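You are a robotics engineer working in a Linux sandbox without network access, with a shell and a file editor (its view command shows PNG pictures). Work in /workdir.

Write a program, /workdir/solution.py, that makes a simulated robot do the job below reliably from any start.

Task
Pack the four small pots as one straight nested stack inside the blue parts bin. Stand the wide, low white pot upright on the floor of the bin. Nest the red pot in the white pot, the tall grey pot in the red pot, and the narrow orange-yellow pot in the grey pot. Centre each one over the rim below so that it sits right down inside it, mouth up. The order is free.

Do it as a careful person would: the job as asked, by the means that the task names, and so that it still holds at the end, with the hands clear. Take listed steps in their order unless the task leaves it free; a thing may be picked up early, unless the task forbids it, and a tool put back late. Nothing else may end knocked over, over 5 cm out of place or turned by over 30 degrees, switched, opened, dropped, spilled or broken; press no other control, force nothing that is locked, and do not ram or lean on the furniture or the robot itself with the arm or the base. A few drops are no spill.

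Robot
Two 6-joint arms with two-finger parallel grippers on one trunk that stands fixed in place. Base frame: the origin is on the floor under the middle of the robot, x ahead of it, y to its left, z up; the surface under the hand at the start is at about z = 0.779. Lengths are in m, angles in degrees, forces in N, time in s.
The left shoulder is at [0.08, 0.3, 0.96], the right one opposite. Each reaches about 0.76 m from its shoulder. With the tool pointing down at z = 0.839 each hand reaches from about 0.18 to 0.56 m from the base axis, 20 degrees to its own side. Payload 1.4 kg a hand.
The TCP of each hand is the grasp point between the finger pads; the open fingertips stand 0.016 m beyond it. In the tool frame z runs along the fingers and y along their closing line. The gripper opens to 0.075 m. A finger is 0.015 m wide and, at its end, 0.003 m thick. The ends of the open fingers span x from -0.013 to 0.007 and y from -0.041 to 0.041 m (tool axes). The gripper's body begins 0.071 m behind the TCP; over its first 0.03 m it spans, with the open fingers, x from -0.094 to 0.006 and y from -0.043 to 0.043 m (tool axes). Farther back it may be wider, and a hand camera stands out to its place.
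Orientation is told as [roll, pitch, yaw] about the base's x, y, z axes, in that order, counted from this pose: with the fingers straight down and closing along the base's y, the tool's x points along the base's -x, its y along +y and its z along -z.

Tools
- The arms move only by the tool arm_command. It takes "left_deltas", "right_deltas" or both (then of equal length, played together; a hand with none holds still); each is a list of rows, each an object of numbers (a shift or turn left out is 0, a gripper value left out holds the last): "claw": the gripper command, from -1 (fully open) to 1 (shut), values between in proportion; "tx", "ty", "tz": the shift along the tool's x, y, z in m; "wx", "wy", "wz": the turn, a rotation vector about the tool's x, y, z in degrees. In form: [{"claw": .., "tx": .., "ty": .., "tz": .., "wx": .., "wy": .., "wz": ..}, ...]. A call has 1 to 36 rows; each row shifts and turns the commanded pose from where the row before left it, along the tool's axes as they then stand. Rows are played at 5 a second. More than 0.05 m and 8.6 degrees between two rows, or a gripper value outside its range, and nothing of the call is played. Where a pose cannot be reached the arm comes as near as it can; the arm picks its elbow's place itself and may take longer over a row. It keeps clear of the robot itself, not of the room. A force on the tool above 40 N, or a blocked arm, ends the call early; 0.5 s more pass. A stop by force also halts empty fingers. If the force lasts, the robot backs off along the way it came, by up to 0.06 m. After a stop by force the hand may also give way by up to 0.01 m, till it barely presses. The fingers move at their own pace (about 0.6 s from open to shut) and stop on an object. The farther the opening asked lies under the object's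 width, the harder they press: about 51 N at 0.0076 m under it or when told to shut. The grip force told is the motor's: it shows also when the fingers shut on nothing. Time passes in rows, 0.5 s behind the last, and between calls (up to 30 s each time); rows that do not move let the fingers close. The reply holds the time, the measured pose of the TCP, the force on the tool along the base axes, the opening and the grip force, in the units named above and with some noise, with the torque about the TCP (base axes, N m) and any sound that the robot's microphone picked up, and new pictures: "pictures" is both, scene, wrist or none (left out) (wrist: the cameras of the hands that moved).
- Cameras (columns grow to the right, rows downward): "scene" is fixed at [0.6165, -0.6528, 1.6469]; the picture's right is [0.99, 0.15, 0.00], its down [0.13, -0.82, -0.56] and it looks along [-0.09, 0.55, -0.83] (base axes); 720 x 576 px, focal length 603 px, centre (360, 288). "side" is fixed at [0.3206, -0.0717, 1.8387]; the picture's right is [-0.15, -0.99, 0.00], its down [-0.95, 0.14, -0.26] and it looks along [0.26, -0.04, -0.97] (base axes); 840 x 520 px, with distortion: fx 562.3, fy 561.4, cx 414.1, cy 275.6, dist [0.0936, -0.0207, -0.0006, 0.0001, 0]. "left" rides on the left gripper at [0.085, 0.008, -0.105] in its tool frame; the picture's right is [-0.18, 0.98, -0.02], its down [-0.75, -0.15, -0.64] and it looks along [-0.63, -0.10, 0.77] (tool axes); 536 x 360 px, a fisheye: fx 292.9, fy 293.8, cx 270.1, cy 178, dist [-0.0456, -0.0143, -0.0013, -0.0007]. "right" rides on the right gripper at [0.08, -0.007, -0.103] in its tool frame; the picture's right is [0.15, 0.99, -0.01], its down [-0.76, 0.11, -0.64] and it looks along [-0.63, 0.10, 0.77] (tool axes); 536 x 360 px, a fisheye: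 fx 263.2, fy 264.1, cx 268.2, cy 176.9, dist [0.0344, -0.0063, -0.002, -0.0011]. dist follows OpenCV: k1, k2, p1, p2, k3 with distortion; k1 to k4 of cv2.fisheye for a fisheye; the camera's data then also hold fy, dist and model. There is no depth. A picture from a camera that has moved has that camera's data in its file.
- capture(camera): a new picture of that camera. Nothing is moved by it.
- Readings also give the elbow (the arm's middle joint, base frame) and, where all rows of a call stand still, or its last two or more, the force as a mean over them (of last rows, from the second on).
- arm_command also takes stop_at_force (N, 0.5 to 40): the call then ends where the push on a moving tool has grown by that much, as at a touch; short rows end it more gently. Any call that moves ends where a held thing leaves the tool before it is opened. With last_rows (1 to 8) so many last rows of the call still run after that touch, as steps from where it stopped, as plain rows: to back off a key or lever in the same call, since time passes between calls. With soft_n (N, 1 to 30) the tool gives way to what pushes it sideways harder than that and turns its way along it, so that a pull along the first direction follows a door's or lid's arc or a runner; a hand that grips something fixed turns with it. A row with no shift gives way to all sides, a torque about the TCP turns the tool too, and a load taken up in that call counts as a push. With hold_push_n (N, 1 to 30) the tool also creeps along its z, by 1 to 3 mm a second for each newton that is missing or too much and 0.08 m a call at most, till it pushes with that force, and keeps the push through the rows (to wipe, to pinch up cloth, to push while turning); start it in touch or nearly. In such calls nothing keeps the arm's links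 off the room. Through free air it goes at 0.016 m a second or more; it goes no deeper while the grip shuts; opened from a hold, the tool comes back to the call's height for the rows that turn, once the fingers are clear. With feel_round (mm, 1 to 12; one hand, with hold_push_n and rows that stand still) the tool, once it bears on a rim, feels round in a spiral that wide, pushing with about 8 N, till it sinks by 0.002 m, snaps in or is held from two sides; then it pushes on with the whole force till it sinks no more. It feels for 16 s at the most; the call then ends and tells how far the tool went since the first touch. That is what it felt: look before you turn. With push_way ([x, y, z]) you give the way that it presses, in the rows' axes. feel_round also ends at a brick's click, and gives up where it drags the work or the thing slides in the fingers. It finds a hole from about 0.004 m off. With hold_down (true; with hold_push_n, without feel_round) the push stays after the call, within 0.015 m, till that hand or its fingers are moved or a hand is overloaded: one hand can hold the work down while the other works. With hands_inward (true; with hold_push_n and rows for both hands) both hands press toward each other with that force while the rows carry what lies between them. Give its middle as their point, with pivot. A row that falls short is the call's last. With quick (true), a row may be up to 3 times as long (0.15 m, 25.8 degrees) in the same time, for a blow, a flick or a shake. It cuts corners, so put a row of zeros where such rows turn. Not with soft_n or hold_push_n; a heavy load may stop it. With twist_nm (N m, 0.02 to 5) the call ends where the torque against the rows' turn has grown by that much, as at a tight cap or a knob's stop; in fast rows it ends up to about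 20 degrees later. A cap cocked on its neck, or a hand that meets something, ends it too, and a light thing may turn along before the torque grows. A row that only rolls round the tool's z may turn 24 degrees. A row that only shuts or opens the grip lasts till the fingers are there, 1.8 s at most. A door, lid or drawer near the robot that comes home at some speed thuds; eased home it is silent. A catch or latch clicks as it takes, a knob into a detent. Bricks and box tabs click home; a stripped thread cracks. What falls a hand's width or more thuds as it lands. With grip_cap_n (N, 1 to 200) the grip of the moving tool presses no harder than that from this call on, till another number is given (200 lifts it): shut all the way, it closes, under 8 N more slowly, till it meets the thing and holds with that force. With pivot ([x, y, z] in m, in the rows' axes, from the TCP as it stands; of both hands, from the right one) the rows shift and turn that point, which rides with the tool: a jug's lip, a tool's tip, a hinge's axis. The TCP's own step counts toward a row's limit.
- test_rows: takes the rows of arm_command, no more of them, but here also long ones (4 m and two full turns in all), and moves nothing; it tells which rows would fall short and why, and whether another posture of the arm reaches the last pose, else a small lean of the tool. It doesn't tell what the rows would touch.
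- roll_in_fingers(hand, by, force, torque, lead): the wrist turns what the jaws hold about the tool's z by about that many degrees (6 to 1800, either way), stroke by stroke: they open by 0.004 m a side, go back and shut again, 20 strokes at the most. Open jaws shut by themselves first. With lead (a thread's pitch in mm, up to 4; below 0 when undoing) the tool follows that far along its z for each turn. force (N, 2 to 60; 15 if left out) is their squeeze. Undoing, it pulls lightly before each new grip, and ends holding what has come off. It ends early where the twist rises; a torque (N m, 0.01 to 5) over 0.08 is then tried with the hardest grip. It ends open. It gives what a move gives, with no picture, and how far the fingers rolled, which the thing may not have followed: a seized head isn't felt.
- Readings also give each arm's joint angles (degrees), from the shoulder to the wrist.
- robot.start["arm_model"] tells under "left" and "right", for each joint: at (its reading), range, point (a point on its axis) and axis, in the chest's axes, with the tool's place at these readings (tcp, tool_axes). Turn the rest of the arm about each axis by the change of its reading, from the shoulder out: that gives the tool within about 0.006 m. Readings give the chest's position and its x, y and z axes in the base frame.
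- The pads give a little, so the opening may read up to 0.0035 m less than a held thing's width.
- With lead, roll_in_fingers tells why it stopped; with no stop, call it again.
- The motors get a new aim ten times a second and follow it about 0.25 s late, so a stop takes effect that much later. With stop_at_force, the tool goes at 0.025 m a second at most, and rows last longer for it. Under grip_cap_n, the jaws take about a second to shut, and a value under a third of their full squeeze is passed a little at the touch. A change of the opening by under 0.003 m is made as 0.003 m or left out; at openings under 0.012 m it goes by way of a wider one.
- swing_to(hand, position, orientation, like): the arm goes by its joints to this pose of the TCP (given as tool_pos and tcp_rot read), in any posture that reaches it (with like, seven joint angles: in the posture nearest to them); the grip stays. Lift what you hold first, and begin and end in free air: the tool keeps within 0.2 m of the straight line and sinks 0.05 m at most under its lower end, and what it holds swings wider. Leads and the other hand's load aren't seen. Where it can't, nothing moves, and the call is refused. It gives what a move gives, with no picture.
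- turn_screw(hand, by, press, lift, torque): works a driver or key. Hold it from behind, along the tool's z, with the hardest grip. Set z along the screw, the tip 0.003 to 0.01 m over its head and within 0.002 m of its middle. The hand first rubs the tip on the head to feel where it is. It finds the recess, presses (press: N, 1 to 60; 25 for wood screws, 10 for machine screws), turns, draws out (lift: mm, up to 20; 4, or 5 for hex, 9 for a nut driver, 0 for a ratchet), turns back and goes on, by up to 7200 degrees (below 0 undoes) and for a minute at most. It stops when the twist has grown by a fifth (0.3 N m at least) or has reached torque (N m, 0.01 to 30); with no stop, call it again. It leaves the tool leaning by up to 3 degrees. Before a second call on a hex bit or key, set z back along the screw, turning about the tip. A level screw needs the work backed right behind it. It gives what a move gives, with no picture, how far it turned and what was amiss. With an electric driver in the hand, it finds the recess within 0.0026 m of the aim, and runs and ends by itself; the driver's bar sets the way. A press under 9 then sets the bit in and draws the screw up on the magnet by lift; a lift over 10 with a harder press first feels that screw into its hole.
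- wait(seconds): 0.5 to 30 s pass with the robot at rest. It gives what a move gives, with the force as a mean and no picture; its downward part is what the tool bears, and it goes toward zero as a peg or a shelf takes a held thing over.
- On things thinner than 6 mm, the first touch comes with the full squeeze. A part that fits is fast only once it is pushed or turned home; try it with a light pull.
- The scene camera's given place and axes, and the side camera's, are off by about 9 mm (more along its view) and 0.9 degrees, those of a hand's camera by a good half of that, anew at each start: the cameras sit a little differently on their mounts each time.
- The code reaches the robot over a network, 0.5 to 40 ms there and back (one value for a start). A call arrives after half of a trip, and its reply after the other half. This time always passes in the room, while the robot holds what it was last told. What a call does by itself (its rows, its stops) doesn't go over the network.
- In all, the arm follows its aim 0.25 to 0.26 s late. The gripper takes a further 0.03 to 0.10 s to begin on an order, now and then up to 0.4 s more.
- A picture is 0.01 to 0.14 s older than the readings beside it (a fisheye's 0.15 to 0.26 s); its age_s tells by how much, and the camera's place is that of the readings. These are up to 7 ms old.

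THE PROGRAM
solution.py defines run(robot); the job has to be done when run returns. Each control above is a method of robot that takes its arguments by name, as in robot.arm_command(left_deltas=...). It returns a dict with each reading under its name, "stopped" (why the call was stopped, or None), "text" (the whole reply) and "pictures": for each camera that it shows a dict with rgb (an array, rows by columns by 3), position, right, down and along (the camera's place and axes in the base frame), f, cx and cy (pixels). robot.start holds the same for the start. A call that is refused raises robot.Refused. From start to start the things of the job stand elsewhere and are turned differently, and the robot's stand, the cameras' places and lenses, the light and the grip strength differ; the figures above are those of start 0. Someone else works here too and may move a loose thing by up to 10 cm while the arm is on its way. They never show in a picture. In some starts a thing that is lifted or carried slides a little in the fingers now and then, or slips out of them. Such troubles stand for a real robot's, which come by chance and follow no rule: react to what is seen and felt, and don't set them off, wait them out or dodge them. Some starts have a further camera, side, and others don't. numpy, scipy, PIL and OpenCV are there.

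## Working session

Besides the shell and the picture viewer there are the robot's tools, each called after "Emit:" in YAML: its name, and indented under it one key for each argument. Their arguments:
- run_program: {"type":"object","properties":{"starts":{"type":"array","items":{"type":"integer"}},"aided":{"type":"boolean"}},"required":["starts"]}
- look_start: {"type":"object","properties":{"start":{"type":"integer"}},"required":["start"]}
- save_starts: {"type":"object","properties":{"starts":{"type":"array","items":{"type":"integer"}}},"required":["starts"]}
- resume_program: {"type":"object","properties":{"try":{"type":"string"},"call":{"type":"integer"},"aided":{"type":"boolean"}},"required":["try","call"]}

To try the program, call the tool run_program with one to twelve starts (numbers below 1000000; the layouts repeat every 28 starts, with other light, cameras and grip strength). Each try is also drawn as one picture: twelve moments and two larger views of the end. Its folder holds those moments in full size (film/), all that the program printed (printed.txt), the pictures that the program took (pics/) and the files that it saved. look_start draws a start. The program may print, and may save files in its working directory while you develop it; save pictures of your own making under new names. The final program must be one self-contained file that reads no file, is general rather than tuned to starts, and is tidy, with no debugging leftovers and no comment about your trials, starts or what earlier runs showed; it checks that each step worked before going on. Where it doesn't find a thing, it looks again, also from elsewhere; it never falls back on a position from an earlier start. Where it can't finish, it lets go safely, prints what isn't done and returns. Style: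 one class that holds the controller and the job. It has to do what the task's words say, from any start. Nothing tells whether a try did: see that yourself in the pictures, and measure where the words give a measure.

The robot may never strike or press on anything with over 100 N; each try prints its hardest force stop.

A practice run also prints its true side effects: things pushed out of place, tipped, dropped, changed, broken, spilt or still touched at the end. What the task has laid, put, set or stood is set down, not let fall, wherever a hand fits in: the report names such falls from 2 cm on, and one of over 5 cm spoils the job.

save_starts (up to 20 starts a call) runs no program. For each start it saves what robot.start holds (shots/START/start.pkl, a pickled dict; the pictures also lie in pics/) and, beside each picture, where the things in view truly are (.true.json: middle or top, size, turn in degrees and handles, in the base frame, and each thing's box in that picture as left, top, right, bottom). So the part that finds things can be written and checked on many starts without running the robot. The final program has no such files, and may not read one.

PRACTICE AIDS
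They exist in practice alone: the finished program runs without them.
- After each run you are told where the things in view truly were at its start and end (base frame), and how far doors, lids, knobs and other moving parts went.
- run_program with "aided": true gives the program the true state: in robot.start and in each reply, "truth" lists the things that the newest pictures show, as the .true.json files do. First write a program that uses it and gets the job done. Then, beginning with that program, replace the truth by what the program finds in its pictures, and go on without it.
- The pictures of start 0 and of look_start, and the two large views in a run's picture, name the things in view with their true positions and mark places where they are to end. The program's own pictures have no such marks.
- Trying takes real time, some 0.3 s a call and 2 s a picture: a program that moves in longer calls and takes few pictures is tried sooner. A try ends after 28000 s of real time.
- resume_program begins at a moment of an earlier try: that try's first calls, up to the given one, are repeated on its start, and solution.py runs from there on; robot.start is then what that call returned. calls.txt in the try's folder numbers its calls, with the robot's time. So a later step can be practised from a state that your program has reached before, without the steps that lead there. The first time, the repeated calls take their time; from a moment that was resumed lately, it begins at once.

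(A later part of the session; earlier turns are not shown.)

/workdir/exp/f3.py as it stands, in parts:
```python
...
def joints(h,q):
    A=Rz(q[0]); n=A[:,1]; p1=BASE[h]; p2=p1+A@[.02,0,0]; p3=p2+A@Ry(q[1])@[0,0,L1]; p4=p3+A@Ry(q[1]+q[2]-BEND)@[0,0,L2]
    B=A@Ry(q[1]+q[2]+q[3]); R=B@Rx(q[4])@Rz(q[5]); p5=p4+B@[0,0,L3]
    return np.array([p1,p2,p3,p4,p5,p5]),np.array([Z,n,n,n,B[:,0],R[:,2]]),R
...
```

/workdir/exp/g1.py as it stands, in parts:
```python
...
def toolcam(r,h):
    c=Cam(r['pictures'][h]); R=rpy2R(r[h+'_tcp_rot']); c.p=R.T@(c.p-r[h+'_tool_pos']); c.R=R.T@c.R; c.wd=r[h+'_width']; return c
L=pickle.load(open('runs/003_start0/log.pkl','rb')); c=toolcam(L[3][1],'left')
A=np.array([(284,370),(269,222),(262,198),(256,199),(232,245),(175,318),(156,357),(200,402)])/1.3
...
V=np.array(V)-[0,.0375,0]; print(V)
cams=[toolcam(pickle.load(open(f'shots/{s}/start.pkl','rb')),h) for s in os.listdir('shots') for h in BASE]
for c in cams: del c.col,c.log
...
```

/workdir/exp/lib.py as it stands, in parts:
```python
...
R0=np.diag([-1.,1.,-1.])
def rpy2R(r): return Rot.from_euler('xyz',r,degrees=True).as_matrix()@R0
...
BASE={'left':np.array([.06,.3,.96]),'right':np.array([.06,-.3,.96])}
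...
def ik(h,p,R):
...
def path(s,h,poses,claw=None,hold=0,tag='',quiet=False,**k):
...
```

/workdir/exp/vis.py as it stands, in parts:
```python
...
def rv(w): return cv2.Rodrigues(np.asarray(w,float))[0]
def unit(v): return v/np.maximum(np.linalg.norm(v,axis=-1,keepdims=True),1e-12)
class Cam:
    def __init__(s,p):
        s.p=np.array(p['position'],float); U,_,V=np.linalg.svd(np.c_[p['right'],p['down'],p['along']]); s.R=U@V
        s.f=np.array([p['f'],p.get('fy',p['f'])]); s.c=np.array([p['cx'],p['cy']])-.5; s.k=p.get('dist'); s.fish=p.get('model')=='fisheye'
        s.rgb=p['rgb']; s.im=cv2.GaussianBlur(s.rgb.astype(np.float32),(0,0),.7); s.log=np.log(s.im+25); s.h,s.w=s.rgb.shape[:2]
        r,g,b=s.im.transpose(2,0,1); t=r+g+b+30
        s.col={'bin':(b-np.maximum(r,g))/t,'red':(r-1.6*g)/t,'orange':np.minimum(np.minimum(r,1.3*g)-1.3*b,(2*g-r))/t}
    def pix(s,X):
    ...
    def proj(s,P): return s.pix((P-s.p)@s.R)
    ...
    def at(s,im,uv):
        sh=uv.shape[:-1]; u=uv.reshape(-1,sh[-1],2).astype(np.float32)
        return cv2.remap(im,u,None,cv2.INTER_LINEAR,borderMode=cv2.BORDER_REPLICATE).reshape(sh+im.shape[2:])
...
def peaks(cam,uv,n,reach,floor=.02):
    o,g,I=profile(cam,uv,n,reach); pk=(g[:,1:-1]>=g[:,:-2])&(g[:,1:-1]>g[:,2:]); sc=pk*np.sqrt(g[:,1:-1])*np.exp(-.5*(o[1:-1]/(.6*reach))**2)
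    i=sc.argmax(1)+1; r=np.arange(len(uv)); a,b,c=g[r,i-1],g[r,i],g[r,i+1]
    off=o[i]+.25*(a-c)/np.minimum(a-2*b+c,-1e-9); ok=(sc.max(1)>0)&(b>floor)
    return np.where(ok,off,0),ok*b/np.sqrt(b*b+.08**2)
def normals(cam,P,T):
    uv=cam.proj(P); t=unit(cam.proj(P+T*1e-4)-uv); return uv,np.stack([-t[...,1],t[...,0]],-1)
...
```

View /workdir/v/a.jpg

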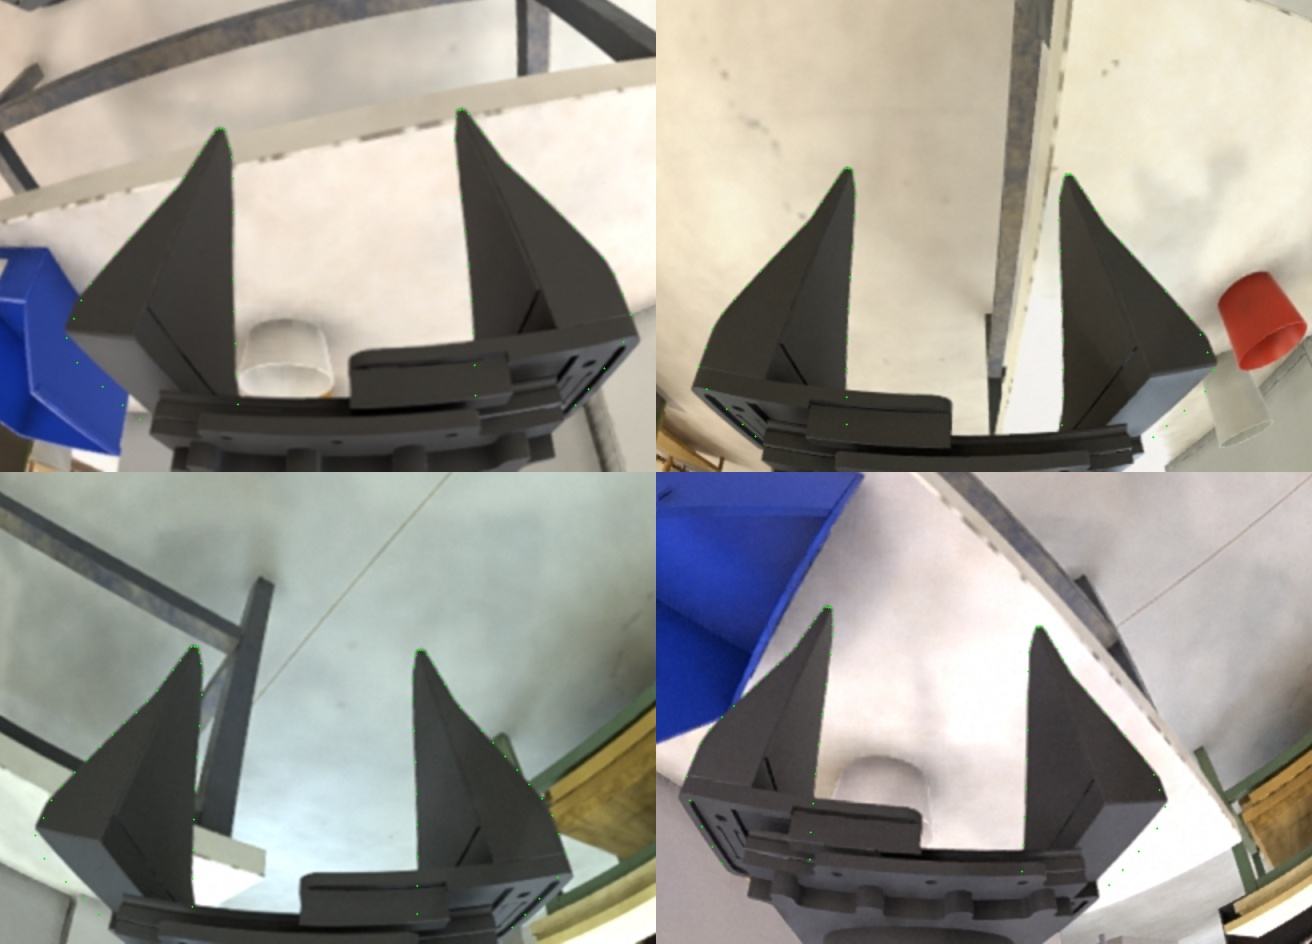

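```bash
cd /workdir; export OMP_NUM_THREADS=1; cat > exp/g2.py <<'E'
import sys,os; sys.path[:0]=['exp','.']
from vis import *
np.set_printoptions(precision=4)
def toolcam(r,h):
    c=Cam(r['pictures'][h]); R=rpy2R(r[h+'_tcp_rot']); c.p=R.T@(c.p-r[h+'_tool_pos']); c.R=R.T@c.R; c.wd=r[h+'_width']; del c.col,c.log; return c
L=pickle.load(open('runs/003_start0/log.pkl','rb'))
M=np.array([1,-1,1.]); e=np.array([.083,0,-.103])
V=np.array([[0.,-.0129,-.062],[.0275,-.0144,-.0305],[.0352,-.014,-.0287],[.0359,-.0126,-.0298],[.0359,-.0096,-.0462],[.0364,0,-.0704],[.0358,.0004,-.0801]])+[0,.0375,0]
V=(V-e)*.0375/.0233+e-[0,.0375,0]; print(V)
G_=[[toolcam(pickle.load(open(f'shots/{s}/start.pkl','rb')),h)] for s in os.listdir('shots') for h in BASE]
G_.append([toolcam(r,'left') for t,r in L if 'left' in r['pictures'] and r['left_width']>.005]); print([c.wd for c in G_[-1]])
N=[8,3,3,5,8,3]; I=np.eye(7)
W=np.array([I[i]*(1-t)+I[i+1]*t for i in range(6) for t in (np.arange(N[i])+.5)/N[i]]); D=np.array([I[i+1]-I[i] for i in range(6) for t in range(N[i])])
def pts(V,w): P=W@V+[0,w/2,0]; return np.r_[P,P*M],np.r_[unit(D@V),-unit(D@V)*M]
for grp in G_:
    c=grp[0]; c.p0,c.R0=c.p.copy(),c.R.copy(); P,T=pts(V,.075); uv,n=normals(c,P,T); g=np.log(c.im.mean(2)+20)
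    G=np.stack(np.meshgrid(*[np.arange(-.021,.0211,.0015)]*3),-1).reshape(-1,1,3); u=c.proj(P-G)
    sc=np.clip(c.at(g,u-3*n)-c.at(g,u+3*n),-.6,.6).mean(1); c.x=np.r_[G[sc.argmax(),0],0,0,0]; c.sc=sc.max()
sg=np.r_[[.005]*3,[.005]*3]
for reach in(5,4,3,3,2,2,2):
    H=np.eye(21)/.003**2; g=np.zeros(21); keep=[]
    for grp in G_:
        c=grp[0]; ms=[]
        for k in grp:
            k.p=c.p0+c.x[:3]; k.R=c.R0@rv(c.x[3:]); uv,n=normals(k,*pts(V,k.wd)); off,w=peaks(k,uv,n,reach,.15); ms.append((k.wd,w*(5 if len(grp)>1 else 1),uv+off[:,None]*n,n))
        f=lambda x:np.concatenate([w*((c.pix((pts(V+x[6:].reshape(7,3),wd)[0]-c.p0-x[:3])@c.R0@rv(x[3:6]))-tg)*n).sum(1)/.5 for wd,w,tg,n in ms]+[x[:6]/sg])
        x=np.r_[c.x,np.zeros(21)]; r=f(x); J=np.stack([(f(x+e*1e-6)-r)/1e-6 for e in np.eye(27)],1); k=1/np.sqrt(1+r*r/(50 if len(grp)>1 else 2)); k[-6:]=1; J*=k[:,None]; c.rms=np.median(abs(off)); r*=k
        A=J.T@J; b=J.T@r; Ai=np.linalg.inv(A[:6,:6]); H+=A[6:,6:]-A[6:,:6]@Ai@A[:6,6:]; g+=b[6:]-A[6:,:6]@Ai@b[:6]; keep.append((Ai,A[:6,6:],b[:6]))
    d=-np.linalg.solve(H,g); V=V+d.reshape(7,3)
    for grp,(Ai,Bm,b) in zip(G_,keep): grp[0].x-=Ai@(b+Bm@d)
print(np.mean([c[0].rms for c in G_]),max(c[0].rms for c in G_),G_[-1][0].rms)
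print(V.round(4).tolist()); X_=np.array([c[0].x for c in G_]); print(X_.mean(0),X_.std(0),abs(X_).max(0)); print('post sd',np.sqrt(np.diag(keep[0][0])))
P_=np.array([c[0].p for c in G_[:-1]]); print(P_[::2].mean(0),P_[::2].std(0),P_[1::2].mean(0),P_[1::2].std(0))
S=os.listdir('shots')
for s in('0','8','11','14'): i=S.index(s); print(s,X_[2*i,:3]*1000,X_[2*i+1,:3]*1000)
E
python3 exp/g2.py
```

```text
[[-0.0506  0.0021 -0.037 ]
 [-0.0063 -0.0003  0.0137]
 [ 0.0061  0.0003  0.0166]
 [ 0.0072  0.0026  0.0148]
 [ 0.0072  0.0074 -0.0116]
 [ 0.008   0.0229 -0.0505]
 [ 0.007   0.0235 -0.0661]]
[0.075, 0.075, 0.038, 0.0149, 0.008, 0.075]
0.09691135010317616 0.18517757952213287 0.07770784571766853
[[-0.0507, 0.0022, -0.0367], [-0.0069, -0.0003, 0.0129], [0.006, 0.0001, 0.0165], [0.0068, 0.0029, 0.016], [0.007, 0.0076, -0.0113], [0.0069, 0.0239, -0.0501], [0.0038, 0.0256, -0.0653]]
[ 0.      0.0001 -0.     -0.0001  0.001   0.001 ] [0.0044 0.0033 0.0052 0.0035 0.0035 0.0049] [0.0114 0.0087 0.0131 0.0095 0.0115 0.0166]
post sd [0.0002 0.0005 0.0003 0.0022 0.0032 0.0014]
[ 0.0827  0.0072 -0.1028] [0.0048 0.0048 0.0048] [ 0.083  -0.0081 -0.1032] [0.0046 0.004  0.0059]
0 [ 3.1209  3.4215 -7.0186] [-3.352  -6.4457 -0.7493]
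8 [-3.9034 -3.0125  4.157 ] [-0.6524 -2.0294 -7.6667]
11 [ 9.3424  7.462  -5.478 ] [-5.1233  1.7037  0.4651]
14 [ 1.6598  0.8959 -7.176 ] [-10.8773  -5.2198  -0.1164]
```

```bash
cd /workdir
cat > exp/l1.py <<'E'
import sys; sys.path[:0]=['exp','.']
from vis import *
np.set_printoptions(precision=2)
for s in(0,8,11,14):
    L=pickle.load(open(f'runs/004_start{s}/log.pkl','rb'))
    for h in BASE:
        V=[r for t,r in L[1:] if h in r['pictures']]
        Q=np.array([ik(h,np.array(r[h+'_tool_pos']),rpy2R(r[h+'_tcp_rot'])) for r in V]); C=np.array([ik(h,*r['cmd'][h]) for r in V])
        d=np.diff(C,axis=0); lag=(C-Q)[1:]*np.sign(d); lag[abs(d)<2]=np.nan
        print(s,h,np.nanmean(lag,0),np.nanstd(lag,0),(C-Q).mean(0))
        if s==8 and h=='right': print(np.c_[d.round(),(C-Q)[1:]][:14])
E
python3 exp/l1.py
```

```text
0 left [0.26 0.67 0.59 0.48 0.36 0.38] [0.17 0.25 0.32 0.36 0.21 0.2 ] [-0.02 -0.21 -0.02 -0.04 -0.06 -0.15]
0 right [0.16 0.53 0.39 0.45 0.28 0.34] [0.15 0.26 0.37 0.3  0.21 0.2 ] [-0.04 -0.03  0.07 -0.16 -0.06 -0.08]
8 left [0.2  0.61 0.42 0.33 0.16 0.33] [0.69 0.35 0.4  1.12 1.13 0.5 ] [ 0.32 -0.02  0.05  0.23 -0.37 -0.1 ]
8 right [0.12 0.57 0.48 0.43 0.32 0.3 ] [0.23 0.29 0.51 0.33 0.2  0.19] [ 0.04  0.22 -0.19  0.08  0.02 -0.03]
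[[ 55.    22.   -12.    -4.    -8.   -12.    -0.53   0.37  -1.13   0.48  -0.87  -0.81]
 [  5.     9.     3.   -12.     7.   -11.     0.18   0.24   0.16  -0.15   0.28  -0.41]
 [ -3.    25.   -38.    27.    -1.    17.    -0.41   0.87  -1.06   0.53  -0.41   0.14]
 [ -2.   -29.    30.   -11.    -6.    -7.    -0.05  -0.53   0.61  -0.31  -0.15  -0.12]
 [-41.    12.     4.   -44.    11.    15.    -0.13   0.56   0.63  -0.61   0.17  -0.04]
 [ -4.     1.     3.     2.   -12.    -9.    -0.35   0.77   0.13   0.42  -0.33  -0.49]
 [  0.    18.   -29.    19.    -6.   -24.    -0.2    0.77  -0.84   0.46  -0.3   -0.27]
 [  3.    13.   -16.    -3.    15.    30.     0.25   0.66  -0.42  -0.43   0.62   0.45]
 [ 22.    11.   -11.    -1.    14.   -37.    -0.02   0.31   0.18  -0.17   0.25  -0.17]
 [  2.    -1.    -1.    24.    -0.   -36.     0.13  -0.84  -0.04   0.4   -0.18  -0.38]
 [ -4.     2.    19.   -53.   -12.   -26.    -0.27   0.77   0.21  -0.31  -0.31  -0.5 ]
 [ -6.     3.   -28.    39.   -11.    80.    -0.23   0.65  -0.39   0.06  -0.21   0.22]
 [ 15.   -24.    39.   -14.    -6.     5.     0.23  -0.74   0.58  -0.73  -0.04   0.31]
 [  1.    28.   -53.    56.    10.    23.     0.16   1.41  -1.79   1.12   0.16   0.29]]
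11 left [0.2  0.76 0.88 0.6  0.3  0.31] [0.2  0.5  0.87 0.67 0.19 0.19] [-0.02  0.28 -0.66  0.45 -0.06 -0.04]
11 right [0.26 0.64 0.54 0.37 0.32 0.32] [0.15 0.42 0.64 0.42 0.21 0.2 ] [ 0.07 -0.26  0.22 -0.17  0.13  0.04]
14 left [0.2  0.74 0.42 0.33 0.33 0.32] [0.12 0.5  0.7  0.44 0.19 0.21] [ 0.01 -0.32  0.31 -0.16  0.01  0.12]
14 right [0.2  0.58 0.34 0.43 0.4  0.32] [0.18 0.39 0.78 0.36 0.22 0.15] [-0.03  0.02 -0.18  0.11 -0.02 -0.09]
```

```bash
cd /workdir; mkdir -p src; cat > src/a_head.py <<'E'
"""Nest four pots (white, red, grey, orange) as one stack inside the blue parts bin.

One Kalman filter holds the places of the things together with the errors of the
cameras and arms; it is fed by fitting outlines to the pictures.  A sampling planner
chooses grasps that are in reach and clear, and the last centimetres of every pick
and placement are steered by the hand's camera.  Lengths are in m, angles in rad.
"""
import itertools
from types import SimpleNamespace

import cv2
import numpy as np
from scipy import ndimage
from scipy.spatial import ConvexHull
from scipy.spatial.transform import Rotation

DEG = np.pi / 180
UP = np.array([0.0, 0.0, 1.0])
HANDS = ("left", "right")

# The arm: link lengths, the TCP from the wrist's centre, and each joint's lag by friction.
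SHOULDER, UPPER_ARM, FOREARM, WRIST = 0.02, 0.264, 0.2522, 0.074
ELBOW_STRAIGHT = 13.76 * DEG
TCP_OFFSET = np.array([0.044, 0.0, 0.1663])
JOINT_LAG = np.array([0.18, 0.55, 0.45, 0.35, 0.28, 0.28]) * DEG
OPEN = 0.075

# The +y finger in tool axes, y counted from its pad: its outline as the hand's camera
# sees it, and the corners of its solid.
MIRROR = np.array([1.0, -1.0, 1.0])
FINGER_OUTLINE = np.array([
    [-0.0507, 0.0022, -0.0367], [-0.0069, -0.0003, 0.0129], [0.006, 0.0001, 0.0165],
    [0.0068, 0.0029, 0.016], [0.007, 0.0076, -0.0113], [0.0069, 0.0239, -0.0501],
    [0.0038, 0.0256, -0.0653]])
FINGER_SOLID = np.vstack([FINGER_OUTLINE, [[0.004, 0.003, -0.066], [-0.09, 0.003, -0.066],
                                           [-0.09, 0.02, -0.066]]])
PALM_SOLID = np.array(list(itertools.product((-0.094, 0.004), (-0.05, 0.05), (-0.1, -0.062))))

# Nominal shapes; the size of each thing is measured as a scale on them.
# Pots, from the outermost inward: rim radius, foot radius, height.
POTS = {"white": (0.0436, 0.0385, 0.0504), "red": (0.0386, 0.0335, 0.0702),
        "grey": (0.0353, 0.0311, 0.1104), "orange": (0.0319, 0.028, 0.08)}
# The bin: half width, half length, height, height of the low front, length of the slope.
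BIN = (0.0725, 0.111, 0.115, 0.053, 0.048)
FLOOR = 0.004
COLOURED = ("bin", "red", "orange")


# ---------------------------------------------------------------- geometry

def unit(v):
    return v / np.maximum(np.linalg.norm(v, axis=-1, keepdims=True), 1e-12)


def turn(vector):
    """Rotation matrix of a rotation vector."""
    return cv2.Rodrigues(np.asarray(vector, float))[0]


def about(axis, angle):
    """Rotation matrices about the coordinate axis 0, 1 or 2."""
    i, j = (axis + 1) % 3, (axis + 2) % 3
    rot = np.zeros(np.shape(angle) + (3, 3))
    rot[..., axis, axis] = 1
    rot[..., i, i] = rot[..., j, j] = np.cos(angle)
    rot[..., j, i] = np.sin(angle)
    rot[..., i, j] = -rot[..., j, i]
    return rot


def frame(place=(0, 0, 0), rot=np.eye(3)):
    """4 x 4 poses from places and rotation matrices."""
    place = np.asarray(place, float)
    pose = np.zeros(np.broadcast_shapes(place.shape[:-1], rot.shape[:-2]) + (4, 4))
    pose[..., :3, :3], pose[..., :3, 3], pose[..., 3, 3] = rot, place, 1
    return pose


def apply(pose, points):
    return points @ np.swapaxes(pose[..., :3, :3], -1, -2) + pose[..., None, :3, 3]


def shifted(pose, shift):
    return frame(pose[..., :3, 3] + shift, pose[..., :3, :3])


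def nudged(pose, twist):
    """The pose shifted, and turned about its own origin, along the outer axes."""
    return frame(pose[:3, 3] + twist[:3], turn(twist[3:6]) @ pose[:3, :3])


def difference(goal, pose):
    """The twist that nudges the pose to the goal."""
    spin = Rotation.from_matrix(goal[:3, :3] @ pose[:3, :3].T).as_rotvec()
    return np.r_[goal[:3, 3] - pose[:3, 3], spin]


def grid(*axes):
    return np.stack(np.meshgrid(*axes, indexing="ij"), -1).reshape(-1, len(axes))


def midpoints(count):
    return (np.arange(count) + 0.5) / count


def blocked(points, eye, faces, solid):
    """Which points lie behind a solid face of a convex body, seen from the eye."""
    slope = (points - eye) @ faces[:, :3].T + 1e-12
    hit = -(faces[:, :3] @ eye + faces[:, 3]) / slope
    enter, leave = np.where(slope < 0, hit, -np.inf), np.where(slope > 0, hit, np.inf)
    first, last = enter.max(1), leave.min(1)
    return (first < last) & (last > 0) & (
        (first < 1) & solid[enter.argmax(1)] | (last < 1) & solid[leave.argmin(1)])


# ---------------------------------------------------------------- kinematics

def chain(base, q):
    """Points and axes of the six joints, and the tool's pose."""
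    swing = about(2, q[..., 0])
    pitch = np.cumsum(q[..., 1:4], -1)
    upper, fore, hand = (swing @ about(1, angle) for angle in
                         (pitch[..., 0], pitch[..., 1] - ELBOW_STRAIGHT, pitch[..., 2]))
    shoulder = base + SHOULDER * swing[..., 0]
    elbow = shoulder + UPPER_ARM * upper[..., 2]
    wrist = elbow + FOREARM * fore[..., 2]
    centre = wrist + WRIST * hand[..., 2]
    rot = hand @ about(0, q[..., 4]) @ about(2, q[..., 5])
    points = np.stack([base + 0 * elbow, shoulder, elbow, wrist, centre, centre], -2)
    axes = np.stack([swing[..., 2]] + 3 * [swing[..., 1]] + [hand[..., 0], rot[..., 2]], -2)
    return points, axes, frame(centre + rot @ TCP_OFFSET, rot)


def joints_for(base, pose):
    """Joint angles for tool poses, and how much reach is left (below 0: too far)."""
    centre = pose[..., :3, 3] - pose[..., :3, :3] @ TCP_OFFSET - base
    swing = np.arctan2(centre[..., 1], centre[..., 0])
    rot = about(2, -swing) @ pose[..., :3, :3]
    pitch = np.arctan2(rot[..., 0, 2], rot[..., 2, 2]) % (2 * np.pi)
    out = np.hypot(centre[..., 0], centre[..., 1]) - SHOULDER - WRIST * np.sin(pitch)
    up = centre[..., 2] - WRIST * np.cos(pitch)
    span = np.hypot(out, up)
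    bend = np.arccos(np.clip((span ** 2 - UPPER_ARM ** 2 - FOREARM ** 2)
                             / (2 * UPPER_ARM * FOREARM), -1, 1))
    lean = np.arctan2(out, up) - np.arctan2(FOREARM * np.sin(bend),
                                            UPPER_ARM + FOREARM * np.cos(bend))
    elbow = bend + ELBOW_STRAIGHT
    q = np.stack([swing, lean, elbow, pitch - lean - elbow,
                  np.arcsin(np.clip(-rot[..., 1, 2], -1, 1)),
                  np.arctan2(rot[..., 1, 0], rot[..., 1, 1])], -1)
    return q, UPPER_ARM + FOREARM - span


# ---------------------------------------------------------------- pictures

def pixels(view, points):
    """Pixels of points given in the camera's axes."""
    x, y, z = np.moveaxis(points, -1, 0)
    k = view.dist
    if view.fisheye:
        r = np.hypot(x, y) + 1e-9
        angle = np.minimum(np.arctan2(r, z), 1.45)
        s = angle * angle
        gain = angle * (1 + s * (k[0] + s * (k[1] + s * (k[2] + s * k[3])))) / r
        u, v = x * gain, y * gain
    else:
        z = np.maximum(z, 1e-3)
        x, y = x / z, y / z
        s = np.minimum(x * x + y * y, 1.5)
        gain = 1 + s * (k[0] + s * (k[1] + s * k[4])) + 2 * (k[2] * y + k[3] * x) * (s < 1.5)
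        u, v = x * gain + k[3] * s, y * gain + k[2] * s
    return np.stack([u, v], -1) * view.focal + view.centre


def project(view, eye, points):
    return pixels(view, (points - eye[:3, 3]) @ eye[:3, :3])


def project_edges(view, eye, points, tangents):
    """Pixels of edge points and the unit normals there."""
    at = project(view, eye, points)
    along = unit(project(view, eye, points + 1e-3 * tangents) - at)
    return at, along[..., ::-1] * [-1, 1]


def sample(image, at):
    """Bilinear look-up for an array of pixels of any shape."""
    flat = at.reshape(-1, 2).astype(np.float32)
    rows = np.resize(flat, (-(-len(flat) // 512), 512, 2))
    found = cv2.remap(image, rows, None, cv2.INTER_LINEAR, borderMode=cv2.BORDER_CONSTANT)
    return found.reshape(-1, *image.shape[2:])[:len(flat)].reshape(at.shape[:-1] + image.shape[2:])


def make_view(name, picture):
    """A picture with its lens, its edge directions and its colour maps."""
    rgb = np.asarray(picture["rgb"], np.float32)
    image = cv2.GaussianBlur(rgb, (0, 0), 0.7)
    soft = np.log(cv2.GaussianBlur(rgb, (0, 0), 1.0) + 25)
    gx, gy = cv2.Sobel(soft, -1, 1, 0) / 8, cv2.Sobel(soft, -1, 0, 1) / 8
    xx, xy, yy = (cv2.GaussianBlur(g.sum(2), (0, 0), 0.8) for g in (gx * gx, gx * gy, gy * gy))
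    noise = 5 * np.percentile(xx + yy, 40) + 0.012 ** 2
    r, g, b = np.moveaxis(image / (image.sum(2, keepdims=True) + 30), 2, 0)
    tints = {"bin": b - np.maximum(r, g), "red": r - 1.7 * np.maximum(g, b) + 0.04,
             "orange": np.minimum(np.minimum(r - 0.04, 1.4 * g) - 1.45 * b, 2.1 * g - r + 0.1)}
    lit = cv2.morphologyEx((image.max(2) > 14).astype(np.uint8), cv2.MORPH_CLOSE, np.ones((15, 15)))
    u, _, vt = np.linalg.svd(np.column_stack([picture[k] for k in ("right", "down", "along")]))
    return SimpleNamespace(
        name=name, image=image, pose=frame(picture["position"], u @ vt),
        focal=np.array([picture["f"], picture.get("fy", picture["f"])]),
        centre=np.array([picture["cx"], picture["cy"]]) - 0.5,
        dist=np.r_[picture.get("dist", []), np.zeros(5)], fisheye=picture.get("model") == "fisheye",
        grain=np.dstack([xx - yy, 2 * xy]) / (xx + yy + np.float32(noise))[..., None],
        colour={k: np.clip((tint - 0.06) / 0.08, 0, 1) for k, tint in tints.items()},
        valid=cv2.erode(lit, np.ones((7, 7)), borderValue=0).astype(np.float32))


def edge_support(view, at, normals):
    """Near 1 where the picture has an edge that runs the expected way, else 0 or less."""
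    nx, ny = normals[..., 0], normals[..., 1]
    grain = sample(view.grain, at)
    return grain[..., 0] * (nx * nx - ny * ny) + grain[..., 1] * 2 * nx * ny


def nearest_edges(view, at, normals, reach):
    """Offsets along the normals to the likeliest edges, and how distinct these are."""
    steps = np.arange(-reach - 1, reach + 1.01, 0.5)
    side = normals[:, None, ::-1] * [-1.5, 1.5]
    line = at[:, None] + steps[:, None] * normals[:, None]
    shade = sum(sample(view.image, line + k * side) for k in (-1, 0, 1)) / 3
    slope = np.linalg.norm(shade[:, 4:] - shade[:, :-4], axis=2) / (shade.mean((1, 2))[:, None] + 30)
    before, here, after, steps = slope[:, :-2], slope[:, 1:-1], slope[:, 2:], steps[3:-3]
    merit = (here >= before) * (here > after) * here ** 0.7 * np.exp(-(steps / (0.9 * reach)) ** 2)
    best = np.arange(len(at)), merit.argmax(1)
    a, b, c, found = before[best], here[best], after[best], merit[best] > 0
    offset = steps[best[1]] + 0.25 * (a - c) / np.minimum(a - 2 * b + c, -1e-9)
    return np.where(found, offset, 0), found * b * b / (b * b + 0.06 ** 2)


# ---------------------------------------------------------------- shapes

def polyline(corners, counts):
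    """Points along a line of corners, with the line's direction at each."""
    runs = list(zip(corners, np.diff(corners, axis=0), counts))
    return (np.vstack([start + np.outer(midpoints(n), run) for start, run, n in runs]),
            np.vstack([np.tile(unit(run), (n, 1)) for _, run, n in runs]))


def corners_of(name):
    """Corners of a thing's convex hull in its own axes, from the middle of its foot."""
    if name == "bin":
        wide, long, high, front, slope = BIN
        side = ((long, 0), (long, high), (slope - long, high), (-long, front), (-long, 0))
        return np.array([[x, y, z] for x in (-wide, wide) for y, z in side])
    rim, foot, height = POTS[name]
    ring = about(2, 2 * np.pi * midpoints(20))[..., 0]
    return np.vstack([foot * ring, rim * ring + height * UP])


def bin_outline(eye, spacing):
    """Points and tangents of the bin's silhouette; the eye is in the bin's axes."""
    corners = corners_of("bin")
    ahead = unit(corners.mean(0) - eye)
    right = unit(np.cross(ahead, [0.3, 0.5, 0.01]))
    seen = (corners - eye) @ np.column_stack([right, np.cross(ahead, right), ahead])
    loop = ConvexHull(seen[:, :2] / np.maximum(seen[:, 2:], 1e-3)).vertices[::-1]
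    loop = corners[np.r_[loop, loop[0]]]
    lengths = np.linalg.norm(np.diff(loop, axis=0), axis=1)
    points, tangents = polyline(loop, np.ceil(lengths / spacing).astype(int))
    return points, tangents, np.full(len(points), spacing), np.ones(len(points), bool)


def pot_outline(name, eye, count, axis=UP):
    """Points, tangents, lengths and silhouette flags of the edges that a pot shows.

    The eyes, of which there may be many, and the points count from its foot.
    """
    rim, foot, height = POTS[name]
    level = (eye * axis).sum(-1, keepdims=True)
    flat = eye - level * axis
    distance = np.linalg.norm(flat, axis=-1, keepdims=True) + 1e-9
    graze = np.arccos(np.clip((foot + (rim - foot) * level / height) / distance, -1, 1))
    run, one = midpoints(count), np.ones_like(graze)
    near, far = (2 * run - 1) * graze, graze + 2 * run * (np.pi - graze)
    above, below = level > height, level < 0
    parts = [(near, 1, 2 * graze * rim * np.where(above, 1.5, 1), ~above, -1),
             (far, above, 2 * (np.pi - graze) * (rim * above + foot * below), True, 2 * above - 1),
             (near, 0, 2 * graze * foot * (1 if name in COLOURED else 0.5), True, 1),
             (graze * np.sign(run - 0.5), 2 * run % 1, 2 * height * (graze > 0.3), True, 0)]
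    angle, rise, length, outer, sense = (
        np.concatenate([part[k] * one * np.ones(count) for part in parts], -1) for k in range(5))
    toward, axis = (flat / distance)[..., None, :], np.asarray(axis)[..., None, :]
    beside = np.cross(axis, toward)
    cos, sin, rise, sense = (a[..., None] for a in (np.cos(angle), np.sin(angle), rise, sense))
    radial = cos * toward + sin * beside
    slant = radial * (rim - foot) + axis * height
    tangents = np.where(sense == 0, np.sign(sin) * slant / height, sense * (cos * beside - sin * toward))
    return radial * foot + rise * slant, tangents, length / count, outer > 0


def finger_outline(width):
    points, tangents = polyline(FINGER_OUTLINE + [0, width / 2, 0], (8, 3, 3, 5, 8, 3))
    return np.vstack([points, points * MIRROR]), np.vstack([tangents, -tangents * MIRROR])

E
cat > src/c_core.py <<'E'

class PotPacker:
    """The controller and the job."""

    def __init__(self, robot):
        self.robot = robot
        self.reading = dict(robot.start)
        self.fixed = [name for name in robot.start["pictures"] if name not in HANDS]
        self.slots, self.mean, self.cov = {}, np.zeros(0), np.zeros((0, 0))
        self.things, self.arms = {}, {}
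        self.believe("bench", [0.015], [0.779])
        for camera in self.fixed:
            self.believe(camera, 3 * [0.009] + 3 * [0.7 * DEG])
        for name in ("bin", *POTS):
            self.believe((name, "scale"), [0.04 if name == "bin" else 0.008], [1.0])
        for hand in HANDS:
            chest = np.array(robot.start["chest position"])
            axis = robot.start["arm_model"][hand]["point"][0]
            arm = self.arms[hand] = SimpleNamespace(
                base=chest + [axis[0], axis[1], 0], q=None, slack=np.zeros(6))
            self.believe((hand, "mount"), 3 * [0.005] + 3 * [0.3 * DEG])
            self.believe((hand, "joints"), np.array([1, 1.2, 2, 2, 2, 3, 1, 1, 1]) * DEG)
            self.believe((hand, "play"), PLAY)
            self.read_arm(hand)
            seen = make_view(hand, robot.start["pictures"][hand])
            arm.mount = np.linalg.inv(chain(arm.base, arm.q)[2]) @ seen.pose

    # ------------------------------------------------------------ the estimate

    def believe(self, key, spread, mean=0.0):
        """Start, or start afresh, one block of the estimate."""
        if key not in self.slots:
            self.slots[key] = len(self.mean) + np.arange(len(spread))
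            self.mean, self.cov = (np.pad(a, (0, len(spread))) for a in (self.mean, self.cov))
        slot = self.slots[key]
        self.mean[slot] = mean
        self.cov[slot] = self.cov[:, slot] = 0
        self.cov[slot, slot] = np.square(spread)

    def loosen(self, key, spread):
        slot = self.slots[key]
        self.cov[slot, slot] += np.square(spread)

    def value(self, key):
        return self.mean[self.slots[key]]

    def bench(self):
        return self.value("bench")[0]

    def scale(self, name):
        return self.value((name, "scale"))[0]

    def joint_error(self, hand, q):
        """True minus read joint angles: an offset each, and the sag of the pitch joints."""
        error = self.value((hand, "joints"))
        lever = np.sin(np.cumsum(q[..., 1:4], -1) - [0, ELBOW_STRAIGHT, 0])
        sag = np.zeros_like(q)
        sag[..., 1:4] = error[6:] * (lever @ np.array([[0.6, 0, 0], [0.35, 0.8, 0], [0.1, 0.25, 1]]))
        return error[:6] + sag

    def tool(self, hand, q=None):
        """The true pose of the tool at these joint readings."""
        arm = self.arms[hand]
        q = arm.q if q is None else q
        return nudged(chain(arm.base, q + self.joint_error(hand, q))[2], self.value((hand, "play")))

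    def eye(self, view):
        """The true pose of the camera that took a view, while the arms have not moved since."""
        if view.name in HANDS:
            return self.tool(view.name) @ nudged(self.arms[view.name].mount, self.value((view.name, "mount")))
        return nudged(view.pose, self.value(view.name))

    def carrier(self, holder):
        return self.tool(holder) if holder else frame(self.bench() * UP)

    def pose(self, name):
        """Pose of a thing: the middle of its foot, with z toward its mouth."""
        thing = self.things[name]
        return self.carrier(thing.holder) @ nudged(thing.origin, self.value(name))

    def locate(self, name, pose, spread, holder=None):
        """Take a thing to be about there, at rest or in a hand."""
        self.things[name] = SimpleNamespace(holder=holder, origin=np.linalg.inv(self.carrier(holder)) @ pose)
        self.believe(name, spread)

    def sensitivity(self, function):
        """The function's value, and its Jacobian by the estimate."""
        value = function()
        jacobian = np.zeros((len(value), len(self.mean)))
        for i in np.flatnonzero(np.diag(self.cov) > 0):
            self.mean[i] += 1e-6
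            jacobian[:, i] = (function() - value) / 1e-6
            self.mean[i] -= 1e-6
        return value, jacobian

E
cat > exp/t0.py <<'E'
import sys; sys.path[:0]=['src']
from a_head import *
import time
q=np.array([.1,.2,1.4,.5,.3,.2]); b=np.array([.06,.3,.96]); t=time.time()
for i in range(1000): T=chain(b,q)[2]
print(time.time()-t, joints_for(b,T))
E
python3 exp/t0.py
```

```text
0.04783916473388672 (array([0.1, 0.2, 1.4, 0.5, 0.3, 0.2]), np.float64(0.08434732339432977))
```

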